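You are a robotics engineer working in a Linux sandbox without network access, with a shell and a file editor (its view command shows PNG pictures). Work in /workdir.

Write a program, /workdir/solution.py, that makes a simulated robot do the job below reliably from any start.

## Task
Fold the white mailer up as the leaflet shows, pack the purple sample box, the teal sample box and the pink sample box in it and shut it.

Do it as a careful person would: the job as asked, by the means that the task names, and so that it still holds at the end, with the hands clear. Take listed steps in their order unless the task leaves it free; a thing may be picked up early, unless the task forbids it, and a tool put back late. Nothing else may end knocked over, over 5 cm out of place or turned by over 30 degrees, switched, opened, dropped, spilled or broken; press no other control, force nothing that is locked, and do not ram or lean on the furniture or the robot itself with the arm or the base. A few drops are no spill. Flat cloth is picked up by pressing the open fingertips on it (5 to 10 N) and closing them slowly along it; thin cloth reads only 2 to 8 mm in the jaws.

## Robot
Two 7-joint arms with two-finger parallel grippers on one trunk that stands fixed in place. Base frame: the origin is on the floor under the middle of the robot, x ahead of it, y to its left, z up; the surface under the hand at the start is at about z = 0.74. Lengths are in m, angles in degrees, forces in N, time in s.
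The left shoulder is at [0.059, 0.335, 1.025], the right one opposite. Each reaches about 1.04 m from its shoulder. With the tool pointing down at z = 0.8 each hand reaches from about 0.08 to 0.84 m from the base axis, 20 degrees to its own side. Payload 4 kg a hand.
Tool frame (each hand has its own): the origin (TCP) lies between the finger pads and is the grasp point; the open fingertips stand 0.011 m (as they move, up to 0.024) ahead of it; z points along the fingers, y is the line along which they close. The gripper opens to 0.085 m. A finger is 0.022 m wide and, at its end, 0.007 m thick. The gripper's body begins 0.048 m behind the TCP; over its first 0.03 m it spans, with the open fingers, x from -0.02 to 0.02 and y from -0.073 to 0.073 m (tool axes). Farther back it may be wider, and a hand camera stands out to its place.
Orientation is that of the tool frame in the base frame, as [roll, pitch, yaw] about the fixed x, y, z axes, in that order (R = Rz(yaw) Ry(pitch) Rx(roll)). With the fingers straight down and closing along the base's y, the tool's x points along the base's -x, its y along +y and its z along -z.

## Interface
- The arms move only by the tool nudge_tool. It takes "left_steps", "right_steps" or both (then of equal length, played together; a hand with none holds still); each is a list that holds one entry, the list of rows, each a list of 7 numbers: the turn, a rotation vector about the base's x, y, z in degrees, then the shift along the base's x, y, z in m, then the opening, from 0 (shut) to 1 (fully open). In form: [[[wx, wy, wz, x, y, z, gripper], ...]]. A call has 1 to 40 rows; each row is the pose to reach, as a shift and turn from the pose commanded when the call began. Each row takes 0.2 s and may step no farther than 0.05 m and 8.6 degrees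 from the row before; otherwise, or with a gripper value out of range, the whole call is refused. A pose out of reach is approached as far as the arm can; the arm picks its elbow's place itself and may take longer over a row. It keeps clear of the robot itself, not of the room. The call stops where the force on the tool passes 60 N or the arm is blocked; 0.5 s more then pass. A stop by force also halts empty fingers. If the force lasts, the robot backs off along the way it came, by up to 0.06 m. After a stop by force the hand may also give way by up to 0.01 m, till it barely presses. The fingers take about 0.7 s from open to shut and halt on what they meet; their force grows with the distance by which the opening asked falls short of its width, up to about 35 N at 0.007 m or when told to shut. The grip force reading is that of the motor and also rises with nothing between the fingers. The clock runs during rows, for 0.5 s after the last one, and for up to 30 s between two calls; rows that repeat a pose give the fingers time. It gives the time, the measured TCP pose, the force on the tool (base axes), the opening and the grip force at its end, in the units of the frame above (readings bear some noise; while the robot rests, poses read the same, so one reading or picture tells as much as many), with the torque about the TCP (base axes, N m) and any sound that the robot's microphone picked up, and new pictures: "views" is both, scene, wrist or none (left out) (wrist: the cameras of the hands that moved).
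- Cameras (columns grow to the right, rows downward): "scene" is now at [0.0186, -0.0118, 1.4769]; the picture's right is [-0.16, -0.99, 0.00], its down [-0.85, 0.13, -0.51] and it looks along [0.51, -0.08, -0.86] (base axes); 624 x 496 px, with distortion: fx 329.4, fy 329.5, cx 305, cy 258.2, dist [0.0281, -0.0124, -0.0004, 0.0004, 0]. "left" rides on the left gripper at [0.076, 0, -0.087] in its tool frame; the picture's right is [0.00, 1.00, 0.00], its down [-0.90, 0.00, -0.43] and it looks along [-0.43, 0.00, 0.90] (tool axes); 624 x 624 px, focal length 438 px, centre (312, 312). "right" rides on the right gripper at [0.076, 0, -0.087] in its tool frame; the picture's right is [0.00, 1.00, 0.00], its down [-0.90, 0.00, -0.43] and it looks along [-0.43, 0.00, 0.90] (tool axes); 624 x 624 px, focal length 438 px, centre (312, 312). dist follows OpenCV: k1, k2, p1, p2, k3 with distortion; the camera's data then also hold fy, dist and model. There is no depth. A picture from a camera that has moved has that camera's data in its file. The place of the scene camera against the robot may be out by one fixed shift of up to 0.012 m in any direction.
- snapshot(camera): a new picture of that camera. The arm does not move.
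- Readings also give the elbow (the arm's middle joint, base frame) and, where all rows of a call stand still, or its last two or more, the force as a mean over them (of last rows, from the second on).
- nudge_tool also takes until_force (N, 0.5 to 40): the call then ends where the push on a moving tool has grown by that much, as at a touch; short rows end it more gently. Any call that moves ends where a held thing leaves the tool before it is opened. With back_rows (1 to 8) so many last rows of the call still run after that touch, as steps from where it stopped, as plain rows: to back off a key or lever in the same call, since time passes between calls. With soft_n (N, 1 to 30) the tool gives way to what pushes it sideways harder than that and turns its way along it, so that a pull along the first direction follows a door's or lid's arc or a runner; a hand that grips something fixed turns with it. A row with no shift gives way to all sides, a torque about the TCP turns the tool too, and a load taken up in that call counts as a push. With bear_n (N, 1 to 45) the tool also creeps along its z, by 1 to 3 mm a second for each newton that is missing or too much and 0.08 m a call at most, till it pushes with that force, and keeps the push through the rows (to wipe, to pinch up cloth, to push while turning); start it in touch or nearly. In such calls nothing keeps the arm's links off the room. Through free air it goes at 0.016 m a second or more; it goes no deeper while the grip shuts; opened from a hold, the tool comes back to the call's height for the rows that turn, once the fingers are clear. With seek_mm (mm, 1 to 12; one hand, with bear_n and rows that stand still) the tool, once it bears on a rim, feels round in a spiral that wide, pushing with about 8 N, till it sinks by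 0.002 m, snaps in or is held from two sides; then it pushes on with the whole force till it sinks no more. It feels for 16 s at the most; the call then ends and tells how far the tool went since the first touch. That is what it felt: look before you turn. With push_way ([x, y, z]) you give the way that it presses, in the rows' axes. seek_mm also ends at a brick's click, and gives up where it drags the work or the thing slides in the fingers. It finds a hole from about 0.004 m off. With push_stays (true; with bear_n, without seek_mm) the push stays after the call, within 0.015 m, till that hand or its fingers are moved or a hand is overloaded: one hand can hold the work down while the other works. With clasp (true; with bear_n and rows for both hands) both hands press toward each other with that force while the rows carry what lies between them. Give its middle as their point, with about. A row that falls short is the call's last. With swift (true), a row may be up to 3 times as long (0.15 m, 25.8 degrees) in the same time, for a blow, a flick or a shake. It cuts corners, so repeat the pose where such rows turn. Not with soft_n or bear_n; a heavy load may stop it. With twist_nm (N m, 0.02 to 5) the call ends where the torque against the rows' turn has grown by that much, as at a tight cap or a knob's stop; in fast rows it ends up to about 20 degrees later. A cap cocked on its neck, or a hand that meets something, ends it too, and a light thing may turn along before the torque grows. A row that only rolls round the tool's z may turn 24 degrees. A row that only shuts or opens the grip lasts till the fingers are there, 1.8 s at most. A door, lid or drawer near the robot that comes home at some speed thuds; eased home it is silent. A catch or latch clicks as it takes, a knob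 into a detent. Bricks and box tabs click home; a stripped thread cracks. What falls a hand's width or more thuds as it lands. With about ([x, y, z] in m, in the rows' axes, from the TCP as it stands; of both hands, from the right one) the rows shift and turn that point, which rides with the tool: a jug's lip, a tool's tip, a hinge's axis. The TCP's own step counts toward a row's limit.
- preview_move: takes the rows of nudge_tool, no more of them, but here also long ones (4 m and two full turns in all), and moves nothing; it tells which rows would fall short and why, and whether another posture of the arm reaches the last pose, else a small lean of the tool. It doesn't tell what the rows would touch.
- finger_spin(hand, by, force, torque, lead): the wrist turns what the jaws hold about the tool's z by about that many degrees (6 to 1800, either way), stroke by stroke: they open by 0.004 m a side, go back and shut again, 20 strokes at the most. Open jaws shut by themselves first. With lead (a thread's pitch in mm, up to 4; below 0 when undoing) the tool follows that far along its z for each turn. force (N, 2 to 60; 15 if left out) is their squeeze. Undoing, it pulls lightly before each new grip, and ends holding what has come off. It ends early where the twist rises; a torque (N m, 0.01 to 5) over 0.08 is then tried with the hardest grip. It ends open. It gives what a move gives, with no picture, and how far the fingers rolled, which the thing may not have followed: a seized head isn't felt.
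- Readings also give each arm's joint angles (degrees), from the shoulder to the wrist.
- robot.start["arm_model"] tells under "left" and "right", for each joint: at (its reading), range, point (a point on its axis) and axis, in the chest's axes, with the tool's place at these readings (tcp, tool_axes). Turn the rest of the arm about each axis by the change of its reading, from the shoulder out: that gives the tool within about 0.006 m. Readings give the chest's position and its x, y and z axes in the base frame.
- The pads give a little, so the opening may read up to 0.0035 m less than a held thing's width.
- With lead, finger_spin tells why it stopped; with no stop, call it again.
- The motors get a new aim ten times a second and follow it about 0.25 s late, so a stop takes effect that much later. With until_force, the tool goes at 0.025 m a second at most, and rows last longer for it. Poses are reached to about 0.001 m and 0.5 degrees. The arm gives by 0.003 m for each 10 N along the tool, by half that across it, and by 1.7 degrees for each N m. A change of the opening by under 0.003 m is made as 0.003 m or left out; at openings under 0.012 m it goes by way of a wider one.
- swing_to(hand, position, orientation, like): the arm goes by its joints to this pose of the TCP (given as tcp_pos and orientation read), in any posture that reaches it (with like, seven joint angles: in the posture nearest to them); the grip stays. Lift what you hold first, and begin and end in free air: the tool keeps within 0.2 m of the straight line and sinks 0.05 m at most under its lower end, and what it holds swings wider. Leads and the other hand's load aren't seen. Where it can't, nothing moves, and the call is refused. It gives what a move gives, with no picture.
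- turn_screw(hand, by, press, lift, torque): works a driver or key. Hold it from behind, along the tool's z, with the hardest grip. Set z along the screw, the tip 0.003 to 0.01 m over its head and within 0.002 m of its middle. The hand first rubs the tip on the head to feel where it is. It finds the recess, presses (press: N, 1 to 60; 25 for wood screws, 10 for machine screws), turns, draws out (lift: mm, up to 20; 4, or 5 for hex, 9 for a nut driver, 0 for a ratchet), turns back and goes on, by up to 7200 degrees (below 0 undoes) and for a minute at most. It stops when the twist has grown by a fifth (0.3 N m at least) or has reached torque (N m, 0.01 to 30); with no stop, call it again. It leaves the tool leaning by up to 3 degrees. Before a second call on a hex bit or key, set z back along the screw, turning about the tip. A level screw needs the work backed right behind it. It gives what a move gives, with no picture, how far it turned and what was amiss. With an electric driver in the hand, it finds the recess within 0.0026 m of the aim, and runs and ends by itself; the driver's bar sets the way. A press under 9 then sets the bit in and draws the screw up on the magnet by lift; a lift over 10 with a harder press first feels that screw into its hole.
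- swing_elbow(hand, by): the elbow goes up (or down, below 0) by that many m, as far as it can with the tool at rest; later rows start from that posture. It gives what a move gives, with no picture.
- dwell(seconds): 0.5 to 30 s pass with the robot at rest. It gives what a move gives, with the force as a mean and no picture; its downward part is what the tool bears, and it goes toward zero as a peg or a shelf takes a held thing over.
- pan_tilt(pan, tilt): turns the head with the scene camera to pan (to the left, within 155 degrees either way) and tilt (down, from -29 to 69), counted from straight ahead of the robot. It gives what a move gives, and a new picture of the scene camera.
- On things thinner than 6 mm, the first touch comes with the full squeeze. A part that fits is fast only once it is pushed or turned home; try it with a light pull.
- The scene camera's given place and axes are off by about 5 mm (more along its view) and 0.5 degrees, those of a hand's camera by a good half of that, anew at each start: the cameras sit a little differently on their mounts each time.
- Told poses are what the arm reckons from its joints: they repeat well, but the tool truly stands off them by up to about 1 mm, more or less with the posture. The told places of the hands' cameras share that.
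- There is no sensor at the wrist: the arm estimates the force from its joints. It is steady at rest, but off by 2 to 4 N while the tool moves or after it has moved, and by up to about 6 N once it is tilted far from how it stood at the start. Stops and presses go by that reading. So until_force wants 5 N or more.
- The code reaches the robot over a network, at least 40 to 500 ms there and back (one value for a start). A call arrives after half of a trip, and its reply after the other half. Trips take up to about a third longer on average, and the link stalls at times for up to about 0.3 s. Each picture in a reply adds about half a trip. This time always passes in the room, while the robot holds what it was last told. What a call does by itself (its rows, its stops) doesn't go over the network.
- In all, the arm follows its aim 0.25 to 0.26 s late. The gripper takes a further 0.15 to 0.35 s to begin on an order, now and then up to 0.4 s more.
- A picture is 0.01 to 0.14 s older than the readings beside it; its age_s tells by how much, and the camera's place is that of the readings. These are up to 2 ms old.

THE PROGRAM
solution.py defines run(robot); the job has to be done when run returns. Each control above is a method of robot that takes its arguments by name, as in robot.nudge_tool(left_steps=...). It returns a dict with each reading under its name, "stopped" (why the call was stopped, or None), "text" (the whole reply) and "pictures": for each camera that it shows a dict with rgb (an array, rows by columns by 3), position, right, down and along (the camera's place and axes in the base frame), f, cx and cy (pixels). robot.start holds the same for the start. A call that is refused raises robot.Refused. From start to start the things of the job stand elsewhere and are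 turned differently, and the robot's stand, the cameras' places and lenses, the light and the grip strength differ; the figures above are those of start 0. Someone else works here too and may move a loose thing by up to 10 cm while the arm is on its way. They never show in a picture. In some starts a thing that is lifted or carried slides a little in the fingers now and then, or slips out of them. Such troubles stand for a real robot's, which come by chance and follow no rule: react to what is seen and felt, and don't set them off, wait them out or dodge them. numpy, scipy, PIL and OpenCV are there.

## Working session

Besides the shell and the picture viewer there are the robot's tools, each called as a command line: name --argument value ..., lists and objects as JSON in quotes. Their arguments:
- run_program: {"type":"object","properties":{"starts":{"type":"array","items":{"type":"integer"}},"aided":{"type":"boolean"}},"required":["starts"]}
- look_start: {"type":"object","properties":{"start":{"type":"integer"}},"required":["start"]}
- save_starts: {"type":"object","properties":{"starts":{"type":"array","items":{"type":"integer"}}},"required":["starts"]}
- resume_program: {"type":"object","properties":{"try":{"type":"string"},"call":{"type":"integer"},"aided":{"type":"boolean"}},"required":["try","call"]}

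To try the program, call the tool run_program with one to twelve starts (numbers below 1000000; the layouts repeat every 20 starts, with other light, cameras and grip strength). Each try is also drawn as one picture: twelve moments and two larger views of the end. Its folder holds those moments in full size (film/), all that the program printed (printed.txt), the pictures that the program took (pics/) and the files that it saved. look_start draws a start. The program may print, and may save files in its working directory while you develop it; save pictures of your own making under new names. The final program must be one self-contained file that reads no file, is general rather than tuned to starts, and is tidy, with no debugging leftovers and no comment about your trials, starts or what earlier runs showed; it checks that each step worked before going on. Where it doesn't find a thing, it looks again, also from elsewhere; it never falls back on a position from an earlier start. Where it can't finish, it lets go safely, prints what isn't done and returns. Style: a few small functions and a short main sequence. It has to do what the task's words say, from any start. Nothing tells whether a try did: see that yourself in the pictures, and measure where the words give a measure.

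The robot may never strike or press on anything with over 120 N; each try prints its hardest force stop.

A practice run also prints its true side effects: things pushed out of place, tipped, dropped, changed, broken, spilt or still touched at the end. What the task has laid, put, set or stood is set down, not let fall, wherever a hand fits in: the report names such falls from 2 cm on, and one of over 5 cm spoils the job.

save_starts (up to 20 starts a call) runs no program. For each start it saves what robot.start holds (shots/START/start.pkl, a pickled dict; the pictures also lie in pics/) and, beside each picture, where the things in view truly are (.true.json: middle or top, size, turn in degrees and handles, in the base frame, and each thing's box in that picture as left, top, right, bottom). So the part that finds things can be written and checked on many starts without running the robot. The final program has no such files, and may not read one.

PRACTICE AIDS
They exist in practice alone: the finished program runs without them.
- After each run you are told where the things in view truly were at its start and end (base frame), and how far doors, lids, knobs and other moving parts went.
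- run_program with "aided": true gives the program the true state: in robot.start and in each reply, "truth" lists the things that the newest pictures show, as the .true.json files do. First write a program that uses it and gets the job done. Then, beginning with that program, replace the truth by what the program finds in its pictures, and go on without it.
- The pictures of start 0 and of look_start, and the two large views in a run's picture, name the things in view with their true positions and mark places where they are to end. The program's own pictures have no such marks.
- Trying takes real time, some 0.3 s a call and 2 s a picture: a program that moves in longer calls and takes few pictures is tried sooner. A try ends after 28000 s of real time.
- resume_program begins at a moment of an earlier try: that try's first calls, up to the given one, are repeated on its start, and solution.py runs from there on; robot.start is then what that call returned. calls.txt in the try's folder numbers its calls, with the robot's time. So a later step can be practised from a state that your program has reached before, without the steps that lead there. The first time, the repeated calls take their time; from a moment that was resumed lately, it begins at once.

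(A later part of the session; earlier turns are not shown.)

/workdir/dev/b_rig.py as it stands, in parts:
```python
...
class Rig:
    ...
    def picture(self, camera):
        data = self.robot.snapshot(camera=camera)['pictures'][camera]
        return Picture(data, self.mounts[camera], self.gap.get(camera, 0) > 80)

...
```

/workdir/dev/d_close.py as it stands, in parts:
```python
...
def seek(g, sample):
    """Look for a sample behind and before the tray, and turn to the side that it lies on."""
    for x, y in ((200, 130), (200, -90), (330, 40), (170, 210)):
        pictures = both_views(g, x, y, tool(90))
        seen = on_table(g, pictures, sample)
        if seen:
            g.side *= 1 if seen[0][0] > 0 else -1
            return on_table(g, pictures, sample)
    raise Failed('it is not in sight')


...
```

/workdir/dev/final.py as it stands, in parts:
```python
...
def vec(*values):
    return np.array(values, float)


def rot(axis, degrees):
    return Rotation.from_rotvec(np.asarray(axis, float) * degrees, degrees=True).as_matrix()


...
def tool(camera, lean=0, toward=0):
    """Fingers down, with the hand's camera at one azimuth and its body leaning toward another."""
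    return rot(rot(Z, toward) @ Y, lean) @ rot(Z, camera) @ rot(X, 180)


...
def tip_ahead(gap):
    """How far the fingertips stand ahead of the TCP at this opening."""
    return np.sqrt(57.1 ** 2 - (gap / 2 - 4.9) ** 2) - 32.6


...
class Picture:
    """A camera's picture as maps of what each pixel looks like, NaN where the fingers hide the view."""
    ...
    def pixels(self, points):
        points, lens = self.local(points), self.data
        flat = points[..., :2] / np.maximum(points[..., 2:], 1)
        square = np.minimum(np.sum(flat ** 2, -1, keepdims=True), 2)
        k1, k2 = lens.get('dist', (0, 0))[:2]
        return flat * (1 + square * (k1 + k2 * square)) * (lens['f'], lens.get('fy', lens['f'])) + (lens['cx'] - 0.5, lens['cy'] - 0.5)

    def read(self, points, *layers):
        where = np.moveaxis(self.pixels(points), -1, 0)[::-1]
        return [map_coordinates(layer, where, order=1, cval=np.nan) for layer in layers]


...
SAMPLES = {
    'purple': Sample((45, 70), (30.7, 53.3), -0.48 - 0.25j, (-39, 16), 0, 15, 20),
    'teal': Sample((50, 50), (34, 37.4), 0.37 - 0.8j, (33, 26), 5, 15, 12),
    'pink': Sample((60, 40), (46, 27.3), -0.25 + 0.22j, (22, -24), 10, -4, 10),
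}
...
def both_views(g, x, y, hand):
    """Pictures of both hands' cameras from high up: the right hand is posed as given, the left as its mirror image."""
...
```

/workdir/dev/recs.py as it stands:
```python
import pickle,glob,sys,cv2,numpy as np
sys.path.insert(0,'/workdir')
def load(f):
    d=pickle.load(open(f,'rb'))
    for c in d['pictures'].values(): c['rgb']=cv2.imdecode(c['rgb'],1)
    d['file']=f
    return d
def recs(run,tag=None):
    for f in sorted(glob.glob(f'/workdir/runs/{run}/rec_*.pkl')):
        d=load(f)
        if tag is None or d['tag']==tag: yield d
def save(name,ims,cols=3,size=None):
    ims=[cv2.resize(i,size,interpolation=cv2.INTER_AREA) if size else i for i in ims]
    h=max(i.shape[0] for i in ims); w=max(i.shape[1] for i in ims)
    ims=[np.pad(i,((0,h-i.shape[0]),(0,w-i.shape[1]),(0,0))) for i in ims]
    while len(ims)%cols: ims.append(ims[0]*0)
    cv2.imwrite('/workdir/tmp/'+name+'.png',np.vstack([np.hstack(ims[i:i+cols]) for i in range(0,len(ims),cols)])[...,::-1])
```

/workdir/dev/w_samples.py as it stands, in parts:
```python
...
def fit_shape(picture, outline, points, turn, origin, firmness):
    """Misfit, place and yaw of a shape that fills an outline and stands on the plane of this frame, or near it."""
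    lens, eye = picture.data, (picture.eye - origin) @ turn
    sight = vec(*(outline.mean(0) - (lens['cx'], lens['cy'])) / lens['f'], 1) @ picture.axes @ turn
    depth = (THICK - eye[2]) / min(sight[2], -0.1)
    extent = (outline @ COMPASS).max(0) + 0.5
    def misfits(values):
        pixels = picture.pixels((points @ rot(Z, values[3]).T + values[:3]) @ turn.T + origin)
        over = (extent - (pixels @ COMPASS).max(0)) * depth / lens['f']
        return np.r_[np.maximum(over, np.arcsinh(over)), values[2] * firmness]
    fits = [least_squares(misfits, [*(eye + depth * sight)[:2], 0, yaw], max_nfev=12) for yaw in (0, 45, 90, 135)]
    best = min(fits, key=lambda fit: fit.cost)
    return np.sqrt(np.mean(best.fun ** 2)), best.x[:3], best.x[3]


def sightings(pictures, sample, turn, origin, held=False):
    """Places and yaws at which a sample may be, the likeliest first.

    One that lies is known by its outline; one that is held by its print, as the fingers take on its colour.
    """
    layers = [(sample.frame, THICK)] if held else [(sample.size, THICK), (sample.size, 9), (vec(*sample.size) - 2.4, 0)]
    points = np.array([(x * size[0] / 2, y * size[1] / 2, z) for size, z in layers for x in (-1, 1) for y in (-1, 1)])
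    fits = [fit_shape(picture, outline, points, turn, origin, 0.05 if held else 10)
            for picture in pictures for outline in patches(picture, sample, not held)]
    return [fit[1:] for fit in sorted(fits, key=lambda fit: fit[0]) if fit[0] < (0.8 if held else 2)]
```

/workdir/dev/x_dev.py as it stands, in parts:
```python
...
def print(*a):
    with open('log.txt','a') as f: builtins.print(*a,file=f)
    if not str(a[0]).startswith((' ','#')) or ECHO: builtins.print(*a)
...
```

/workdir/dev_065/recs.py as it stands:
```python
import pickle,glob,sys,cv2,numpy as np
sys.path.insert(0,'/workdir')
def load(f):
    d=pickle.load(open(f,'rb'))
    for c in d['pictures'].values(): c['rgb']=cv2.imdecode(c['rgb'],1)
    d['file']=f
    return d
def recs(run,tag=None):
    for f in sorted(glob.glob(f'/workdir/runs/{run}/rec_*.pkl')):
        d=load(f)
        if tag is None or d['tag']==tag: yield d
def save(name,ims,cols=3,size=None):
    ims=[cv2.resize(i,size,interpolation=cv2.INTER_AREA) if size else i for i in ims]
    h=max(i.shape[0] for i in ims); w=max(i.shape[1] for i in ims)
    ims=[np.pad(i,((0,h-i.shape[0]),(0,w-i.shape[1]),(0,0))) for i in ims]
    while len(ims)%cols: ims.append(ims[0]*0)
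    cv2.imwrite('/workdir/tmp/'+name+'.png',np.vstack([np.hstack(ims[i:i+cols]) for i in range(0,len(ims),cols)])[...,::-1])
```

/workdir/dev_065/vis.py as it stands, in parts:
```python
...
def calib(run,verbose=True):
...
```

run_program --starts '[21]' --aided true

```text
start 21: the program ran to its end; ended at 1561 s after 640 calls; force stops 0; side effects: none; picture: runs/067_start21/film.png
truly, at the start (base frame, m): white mailer middle [0.356, -0.096, 0.741], turned -65.0 degrees; purple sample box middle [0.385, 0.192, 0.748], turned 107.0 degrees; white mailer inside top [0.359, -0.094, 0.743], turned -65.0 degrees; teal sample box middle [0.554, 0.202, 0.748], turned -73.0 degrees; pink sample box middle [0.583, -0.208, 0.748], turned 21.0 degrees; white mailer right outer wall middle [0.407, -0.205, 0.741], turned to -0.0 degrees (shut 90.0, open 0.0); white mailer right wall top middle [0.422, -0.236, 0.741], turned to 0.0 degrees (shut 90.0, open 0.0); white mailer right back ear middle [0.481, -0.158, 0.741], turned to 0.0 degrees (shut 90.0, open 0.0); white mailer right inner wall middle [0.437, -0.267, 0.741], turned to 0.0 degrees (shut 90.0, open 0.0); white mailer right front ear middle [0.325, -0.233, 0.741], turned to -0.0 degrees (shut 90.0, open 0.0); white mailer back wall middle [0.435, -0.058, 0.741], turned to -0.0 degrees (shut 90.0, open 0.0); white mailer right lid wing middle [0.557, -0.112, 0.741], turned to 0.0 degrees (shut 90.0, open 0.0); white mailer front wall middle [0.277, -0.134, 0.741], turned to 0.0 degrees (shut 90.0, open 0.0); white mailer left lid wing middle [0.471, 0.069, 0.741], turned to 0.0 degrees (shut 90.0, open 0.0); white mailer lid middle [0.513, -0.021, 0.741], turned to -0.0 degrees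 (shut 90.0, open 0.0); white mailer left back ear middle [0.387, 0.04, 0.741], turned to 0.0 degrees (shut 90.0, open 0.0)
truly, at the end (base frame, m): white mailer right wall top middle [0.404, -0.17, 0.804], turned to 93.2 degrees (shut 90.0, open 0.0); white mailer left wall top middle [0.332, -0.016, 0.804], turned to 92.3 degrees (shut 90.0, open 0.0); white mailer right lid wing middle [0.4, -0.159, 0.779], turned to 99.4 degrees (shut 90.0, open 0.0); white mailer left lid wing middle [0.338, -0.025, 0.779], turned to 96.4 degrees (shut 90.0, open 0.0); white mailer right outer wall middle [0.406, -0.173, 0.773], turned to 89.6 degrees (shut 90.0, open 0.0); white mailer left outer wall middle [0.331, -0.013, 0.773], turned to 89.6 degrees (shut 90.0, open 0.0); white mailer right inner wall middle [0.403, -0.166, 0.773], turned to 86.1 degrees (shut 90.0, open 0.0); white mailer left inner wall middle [0.334, -0.019, 0.773], turned to 87.1 degrees (shut 90.0, open 0.0); white mailer lid middle [0.369, -0.093, 0.802], turned to 91.5 degrees (shut 90.0, open 0.0); white mailer front wall middle [0.317, -0.117, 0.773], turned to 89.5 degrees (shut 90.0, open 0.0); white mailer tuck flap middle [0.32, -0.116, 0.772], turned to 88.1 degrees (shut 90.0, open 0.0); white mailer back wall middle [0.419, -0.069, 0.773], turned to 90.9 degrees (shut 90.0, open 0.0); teal box middle [0.49, -0.47, 0.758], turned -90.0 degrees
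truly, parts that move: white mailer right outer wall turns from 90 (shut) to 0 (open) degrees: -0 at the start, -0.1 to 91.1 on the way, 89.6 at the end; white mailer right wall top turns from 90 (shut) to 0 (open) degrees: 0 at the start, -0.5 to 95 on the way, 93.2 at the end; white mailer right back ear turns from 90 (shut) to 0 (open) degrees: 0 at the start, -2 to 142.4 on the way, 89.5 at the end; white mailer right inner wall turns from 90 (shut) to 0 (open) degrees: 0 at the start, 0 to 107.5 on the way, 86.1 at the end; white mailer right front ear turns from 90 (shut) to 0 (open) degrees: -0 at the start, -20.1 to 165.8 on the way, 89.5 at the end; white mailer back wall turns from 90 (shut) to 0 (open) degrees: -0 at the start, -0.1 to 92.4 on the way, 90.9 at the end; white mailer right lid wing turns from 90 (shut) to 0 (open) degrees: 0 at the start, -1.4 to 171.7 on the way, 99.4 at the end; white mailer front wall turns from 90 (shut) to 0 (open) degrees: 0 at the start, 0 to 145.4 on the way, 89.5 at the end
pack purple was cut short: it has moved
The mailer is folded, packed and shut.
```

```bash
cd /workdir; dev/lg 067_start21 | cut -c1-200
```

```text
## survey 33 95s cpu3 q0.69/0.98 [355.9 -95. -64.7] | err [-0.1 1. 0.] 
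## raise_front-1 55 160s cpu3 q0.91 [354.8 -95.6 -64.8] front=53 | err [-0.2 1.1 -0.1] 
## push_front-1 79 213s cpu3 q0.92 [357. -93.8 -65.6] front=73 RFE=-4 LFE=-5 | err [-0. 1.2 -0.4] 
## push_front-1 103 268s cpu3 q0.92 [357. -93.8 -65.6] front=86 RFE=-7 | err [0.3 0.9 0.2] 
## lift_back-1 124 325s cpu4 q0.95 [358.2 -94.4 -66.8] back=36 | err [0.2 0.8 0.2] 
## push_back-1 143 373s cpu4 q0.91 [358.2 -94.4 -66.8] back=76 | err [0.2 1.1 0.2] 
## fold_ears1 179 472s cpu8 q0.91 [364. -90.6 -65.1] front=75 back=59 RFE=96 RBE=81 | err [-0.2 0.5 0.] 
## fold_ears-1 214 579s cpu9 q0.89 [364.9 -90. -65.3] front=82 LFE=87 LBE=81 | err [0.2 0.8 -0.2] 
## right_back-1 235 633s cpu5 q0.90 [364.3 -89.5 -65.4] back=77 | err [0.2 1.1 -0.2] 
## raise_side1 259 690s cpu5 q0.88 [364.1 -89.5 -65.5] RO=49 RI=28 | err [0.2 0.9 -0.4] 
 ! 285 heard: click, click
## roll_side1 295 795s cpu12 q0.87 [364.7 -88. -65.2] front=87 back=89 RFE=90 RBE=90 RO=90 RT=93 RI=86 | err [0.8 1.5 -0.] 
## raise_side-1 319 861s cpu4 q0.85 [362.9 -87.2 -65.3] LO=48 LI=28 | err [0.5 1.3 -0.2] 
 ! 347 heard: click, click
## roll_side-1 356 942s cpu12 q0.78 [362.2 -87.6 -65.] LBE=90 LO=90 LT=93 LI=86 | err [0.2 1.4 0.1] 
 seen 364 (array([244.9, 138.5, -0.]), 97)
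 seen 364 (array([244.9, 138.5, -0.]), 97)
 seen 371 (array([245.7, 138.9, -0.]), 98)
 seen 373 (array([260.6, 116. , -0.]), 97)
pack purple was cut short: it has moved
## pack_purple-1 381 997s cpu1 q0.78 [362.4 -87.6 -64.9] | err [0.4 1.4 0.2] 
 seen 389 (array([283.7, 78.1, -0.]), 87)
 seen 389 (array([283.7, 78.1, -0.]), 87)
 seen 396 (array([284.5, 79.2, -0.]), 86)
 seen 398 (array([284.7, 79. , -0.]), 86)
 seen 400 (array([284.5, 79. , -0.]), 86)
 in hand 402 None
 in hand 406 None
## pack_purple-1 424 1081s cpu1 q0.77 [362.6 -87.5 -65.1] pu | err [0.6 1.5 0.1] pu[-36.5 17.5 11.]t0
 seen 432 None
 seen 440 None
 seen 448 None
 seen 456 (array([182.3, 295.5, -0.]), 97)
 seen 456 (array([182.3, 295.5, -0.]), 97)
 seen 463 (array([184.4, 295.1, -0.]), 8)
 seen 465 (array([184.1, 294.6, -0.]), 98)
 seen 467 (array([184. , 294.6, -0.]), 98)
 in hand 469 [-0. 2.2 1.8]
 in hand 473 [-0. 2.3 2.2]
## pack_teal-1 491 1193s cpu1 q0.78 [362.5 -87.4 -64.9] pute | err [0.5 1.6 0.2] pu[-36.4 17.6 11.]t0 te[34. 28.8 11.]t0
 seen 499 (array([-202.8, 149.7, 0.]), 94)
 seen 499 (array([202.8, 149.7, 0.]), 86)
 seen 506 (array([203.1, 149.4, -0.]), 86)
 seen 508 (array([203.1, 149.4, -0.]), 86)
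 seen 510 (array([203.1, 149.4, -0.]), 86)
 in hand 512 [-0. 0.9 3.1]
 in hand 516 [-0. 2.6 3.6]
## pack_pink1 534 1278s cpu1 q0.77 [362.6 -87.5 -64.9] pipute | err [0.6 1.5 0.2] pu[-36.5 17.5 11.]t0 te[33.9 28.7 11.]t0 pi[22.7 -23.4 11.]t0
## fold_wing-1 552 1322s cpu3 q0.77 [362.4 -85.7 -65.1] LW=97 pipute | err [0.4 1.3 0.1] 
## fold_wing1 569 1364s cpu3 q0.77 [364.6 -87.6 -64.9] RW=99 pipute | err [0.6 1.4 0.3] 
## crease_flap1 589 1417s cpu5 q0.80 [366.6 -89.2 -64.8] lid=5 tuck=60 pipute | err [-0. 1.4 0.3] 
## crease_lid1 606 1466s cpu4 q0.84 [365.9 -91.3 -65.2] lid=52 | err [-1.1 0.7 -0.1] 
## tuck_in1 624 1515s cpu5 q0.74 [368.4 -91.5 -64.7] lid=70 tuck=104 | err [0. 1.5 0.1] 
## press_lid1 640 1561s cpu5 q0.82 [367.6 -92.1 -64.7] lid=84 tuck=90 SHUT | err [-0.7 0.9 0.4] lid-8
The mailer is folded, packed and shut.
```

View /workdir/runs/067_start21/film.png

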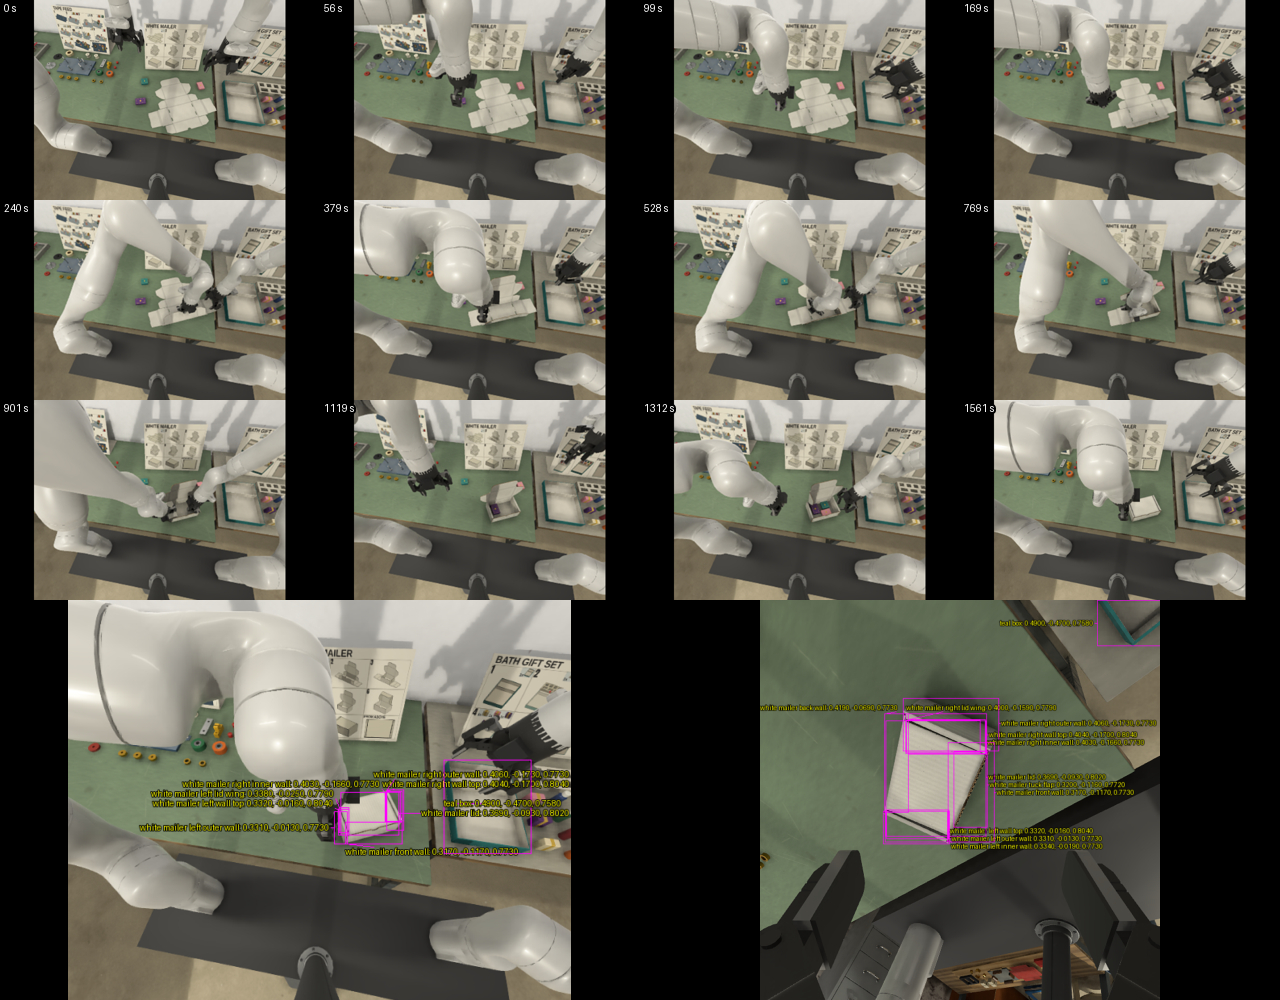

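```bash
cd /workdir; dev/py <<'EOF'
from vis import *
ims=[]
for n in (402,406):
    d=load(f'runs/067_start21/rec_{n:04d}.pkl'); h=list(d['pictures'])[0]; p=Picture(d['pictures'][h],d['mounts'][h]); sm=SAMPLES['purple']
    share=(p.green+1j*p.brown)/sm.tint
    for m in (None,(share.real>.45)&(abs(share.imag)<.4*share.real),(share.real>.7)&(abs(share.imag)<.3*share.real)):
        a=p.data['rgb'].copy()
        if m is not None: a[m]=255
        ims.append(a[240:540,160:460])
save('a',ims,3,(450,450))
EOF
```

```text
(no output)
```

View /workdir/tmp/a.png

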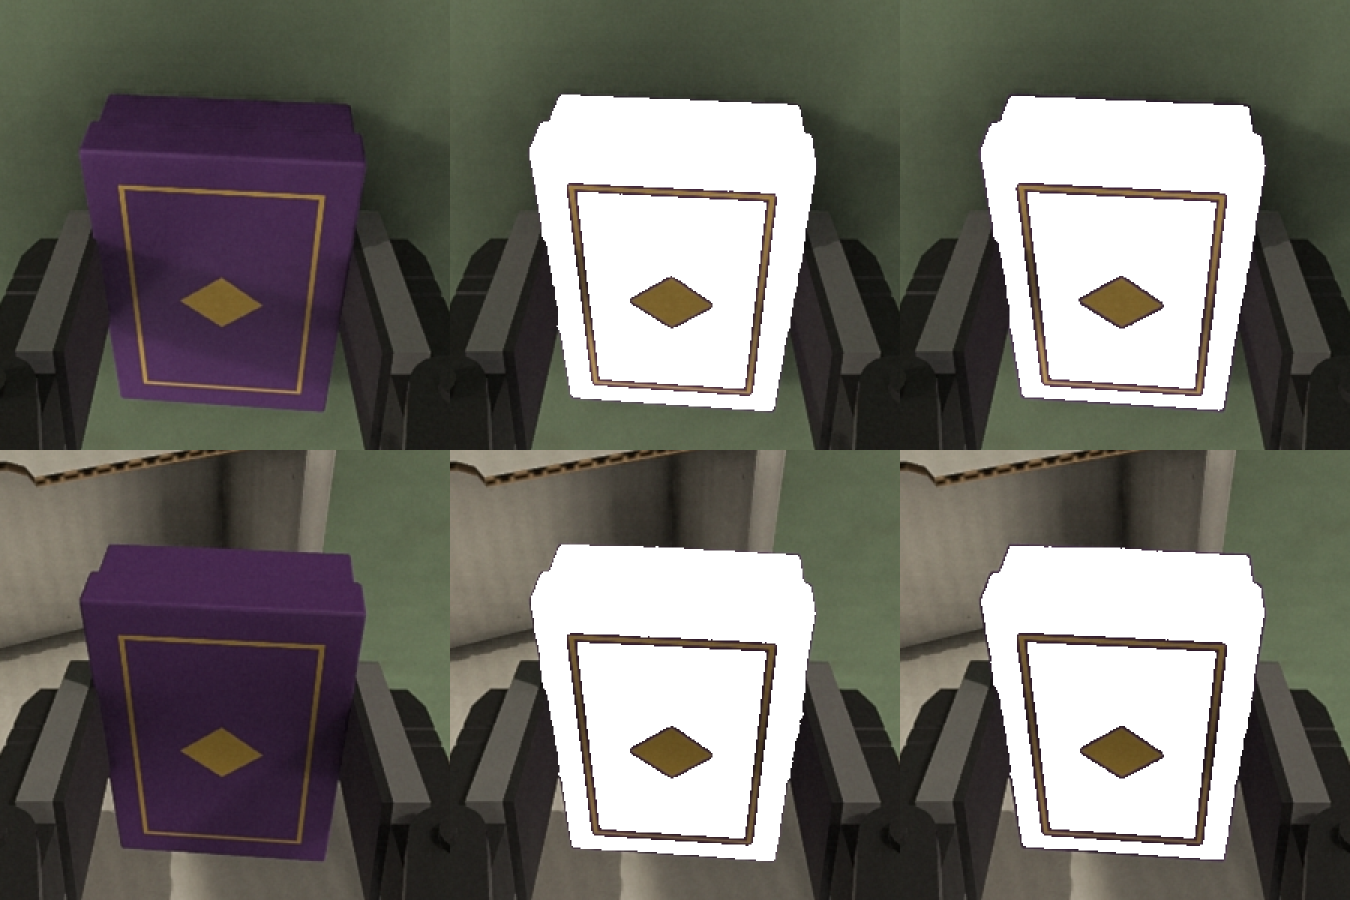

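```bash
cd /workdir; python3 - <<'EOF'
s=open('dev/w_samples.py').read()
s=s.replace("""        pixels = picture.pixels((points @ rot(Z, values[3]).T + values[:3]) @ turn.T + origin)
""","""        pixels = picture.pixels((points @ (rot([*values[3:5], 0], 1) @ rot(Z, values[5])).T + values[:3]) @ turn.T + origin)
""")
s=s.replace("values[2] * firmness]","values[2:5] * firmness]")
s=s.replace("[*(eye + depth * sight)[:2], 0, yaw]","[*(eye + depth * sight)[:2], 0, 0, 0, yaw]").replace("best.x[:3], best.x[3]","best.x[:3], best.x[5]")
s=s.replace("0.05 if held else 10)","vec(0.05, 0.3, 0.1) if held else 10)")
open('dev/w_samples.py','w').write(s)
s=open('dev/d_close.py').read()
s=s.replace("""    for x, y in ((200, 130), (200, -90), (330, 40), (170, 210)):
        pictures = both_views(g, x, y, tool(90))""","""    for x, y in ((200, 130), (200, -90), (320, 20), (150, 200)):
        pictures = both_views(g, x, y, tool(90, 15, 270))""")
open('dev/d_close.py','w').write(s)
EOF
dev/mk;  dev/py <<'EOF'
from vis import *
np.set_printoptions(precision=1)
for n,nm in ((402,'purple'),(406,'purple'),(469,'teal'),(473,'teal')):
    d=load(f'runs/067_start21/rec_{n:04d}.pkl'); h=list(d['pictures'])[0]; p=Picture(d['pictures'][h],d['mounts'][h]); sm=SAMPLES[nm]; P,H=d['hands'][h]
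    tip=P+H[:,2]*tip_ahead(sm.size[0]-10); turn=H@tool(270,sm.lean,270).T; origin=tip+turn@(0,sm.ahead,-5)
    t=d['truth'][nm+' sample box']; print(sightings([p],sm,turn,origin,True),(np.array(t['centre'])*1000-origin)@turn-[0,0,8.5],t['tilt'])
for run in ['065_start33','065_start39','065_start21','063_start0','063_start5','063_start2','063_start11']:
    R,M,P,pose=calib(run,False); o=''
    for d in R:
        for n,sm in SAMPLES.items():
            if d['tag'] in(n+'gripped',n+'carried'):
                h=list(d['pictures'])[0]; p=Picture(d['pictures'][h],M[h]); P,H=d['hands'][h]
                tip=P+H[:,2]*tip_ahead(sm.size[0]-10)
                turn=H@tool(270,sm.lean,270).T; origin=tip+turn@(0,sm.ahead,-6)
                f=sightings([p],sm,turn,origin,True)
                o+=f" {d['tag'][:2]}{f[0][0][1:] if f else None}{len(f) if len(f)>1 else ''}"
    print(run[-7:],o)
EOF
grep -n "take\|carry\|let_down" runs/067_start21/moves.txt | sed 's/  */ /g' | sed -n 3,22p
```

```text
[(array([-1.4,  1.4, -0.8]), np.float64(-0.012424351077074406))] [-0.6  1.5 -0.2] 0
[(array([-2.8,  1.9, -0.7]), np.float64(0.030665525062141784))] [0.3 1.6 0. ] 24
[(array([-2. ,  2.1,  1.9]), np.float64(89.97804051899067))] [0.2 2.1 3.3] 0
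[(array([-1.8,  2.3,  2.2]), np.float64(89.89111337689064))] [-0.3  1.6  2.6] 12
start33  pu[ 1.9 -1.4] pu[-0.8 -2. ]2 te[0.7 2.6] te[-3.8  6.8] pi[ 1.5 -1.9] pi[ 1.9 -1.9]
start39  pu[ 0.7 -1.7]2 pu[ 2.3 -2.3] te[ 4.5 -2.5] te[ 4.  -2.4] pi[-0.2 -0.9] pi[ 0.7 -0.7]
start21  pu[-1.3 -0.9] pu[-0.4 -1.5] te[-0.6  2.4] te[0.6 2.1] piNone piNone
_start0  pu[0.6 2.1] pu[-1.4  1.9] te[1.1 2.3] te[-2.2  3. ] pi[ 1.3 -3.1] pi[ 1.4 -4.5]
_start5  pu[ 1.9 -1. ]2 pu[ 2.7 -0.7]2 te[ 3.7 -0.3] te[ 3.2 -0.4] pi[ 0.9 -4.1] piNone
_start2  pu[ 2.4 -1.1]2 pu[ 2.1 -1.4]2 te[ 2.9 -0.4] te[ 2.3 -0.6] pi[-0.9 -0.8] pi[-1.  -0.7]
start11  pu[ 2.7 -3.3]2 pu[ 2.1 -3.7] te[ 4.6 -1.5] te[ 3.1 -1.2] pi[ 1.2 -3. ] pi[ 1.1 -3. ]
140:395 [1029] take:6 L p[282.4 78.4 154.4] e[-1.3 0.2 -0.6] F[1.4 1.3 0.1] g85
141:397 [1030] take:6 L p[283.6 79.4 64.2] e[-0.9 0.2 -0.8] F[0.8 1.1 0.6] g85
142:399 [1032] take:6 L p[284.7 79.4 24.5] e[ 0.1 0.5 -0.4] F[-0.4 1. -0.3] g85
143:401 [1034] take:11 L p[284. 79. 4.9] e[-0.5 0. -0.1] F[0.6 1.3 0.8] g45
144:403 [1036] carry:6 L p[284.1 78.6 154.7] e[-0.3 -0.3 -0.3] F[ 0.1 0.7 -0.2] g45
145:405 [1048] carry:10 L p[ 35.7 -40.1 124.8] e[-0.2 -0.1 -0.2] F[ 1.5 -0.7 0.7] g44
146:407 [1050] carry:14 L p[36.1 16.5 36.7] e[ 0.1 0.5 -0.2] F[ 0.8 -0.2 0.7] g44
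147:408 [1051] let_down:5 L p[36.1 16.1 33. ] e[0.1 0.1 0.1] F[-0.2 0.1 1.1] g44
148:409 [1052] let_down:5 L p[35.8 16.3 28.6] e[-0.1 0.3 -0.3] F[-0.1 -0.7 1.1] g44
149:410 [1052] let_down:5 L p[35.8 16.2 25.2] e[-0.2 0.2 0.3] F[ 0.7 -0.4 1.8] g44
150:411 [1053] let_down:5 L p[36.1 16.7 20.8] e[ 0.1 0.7 -0.1] F[0.5 0.3 0.2] g44
151:412 [1054] let_down:5 L p[36.1 16.5 18.3] e[0.1 0.5 1.4] F[2.4 1.6 2.5] g44
152:413 [1055] let_down:7 L p[37. 15.8 16.9] e[ 0.1 -0.2 0. ] F[ 0.4 -0.7 0.9] g51
153:414 [1057] let_down:8 L p[28.8 10.7 35.4] e[-0.5 -0.1 0.4] F[0.5 1.1 0.1] g51
154:415 [1058] let_down:9 L p[ 9.9 -5. 90.2] e[ 0.4 -0.3 0.7] F[ 0. 0.2 -0.1] g51
156:462 [1148] take:6 L p[182.5 290.4 154.8] e[-0.5 -0.2 -0.2] F[ 1.2 0.7 -0.3] g85
157:464 [1149] take:6 L p[184.9 289.8 65.7] e[-0.2 -0.3 0.7] F[ 0.8 -0.1 1. ] g85
158:466 [1150] take:6 L p[184.7 289.2 25.6] e[-0.1 -0.4 0.6] F[ 0.6 1.5 -0.2] g85
159:468 [1152] take:11 L p[184.8 289.5 5.2] e[ 0. -0.1 0.2] F[0.4 0.5 0.6] g49
160:470 [1154] carry:6 L p[185.7 289.1 155.4] e[ 0.9 -0.5 0.4] F[ 0.8 0.7 -0.5] g49
```

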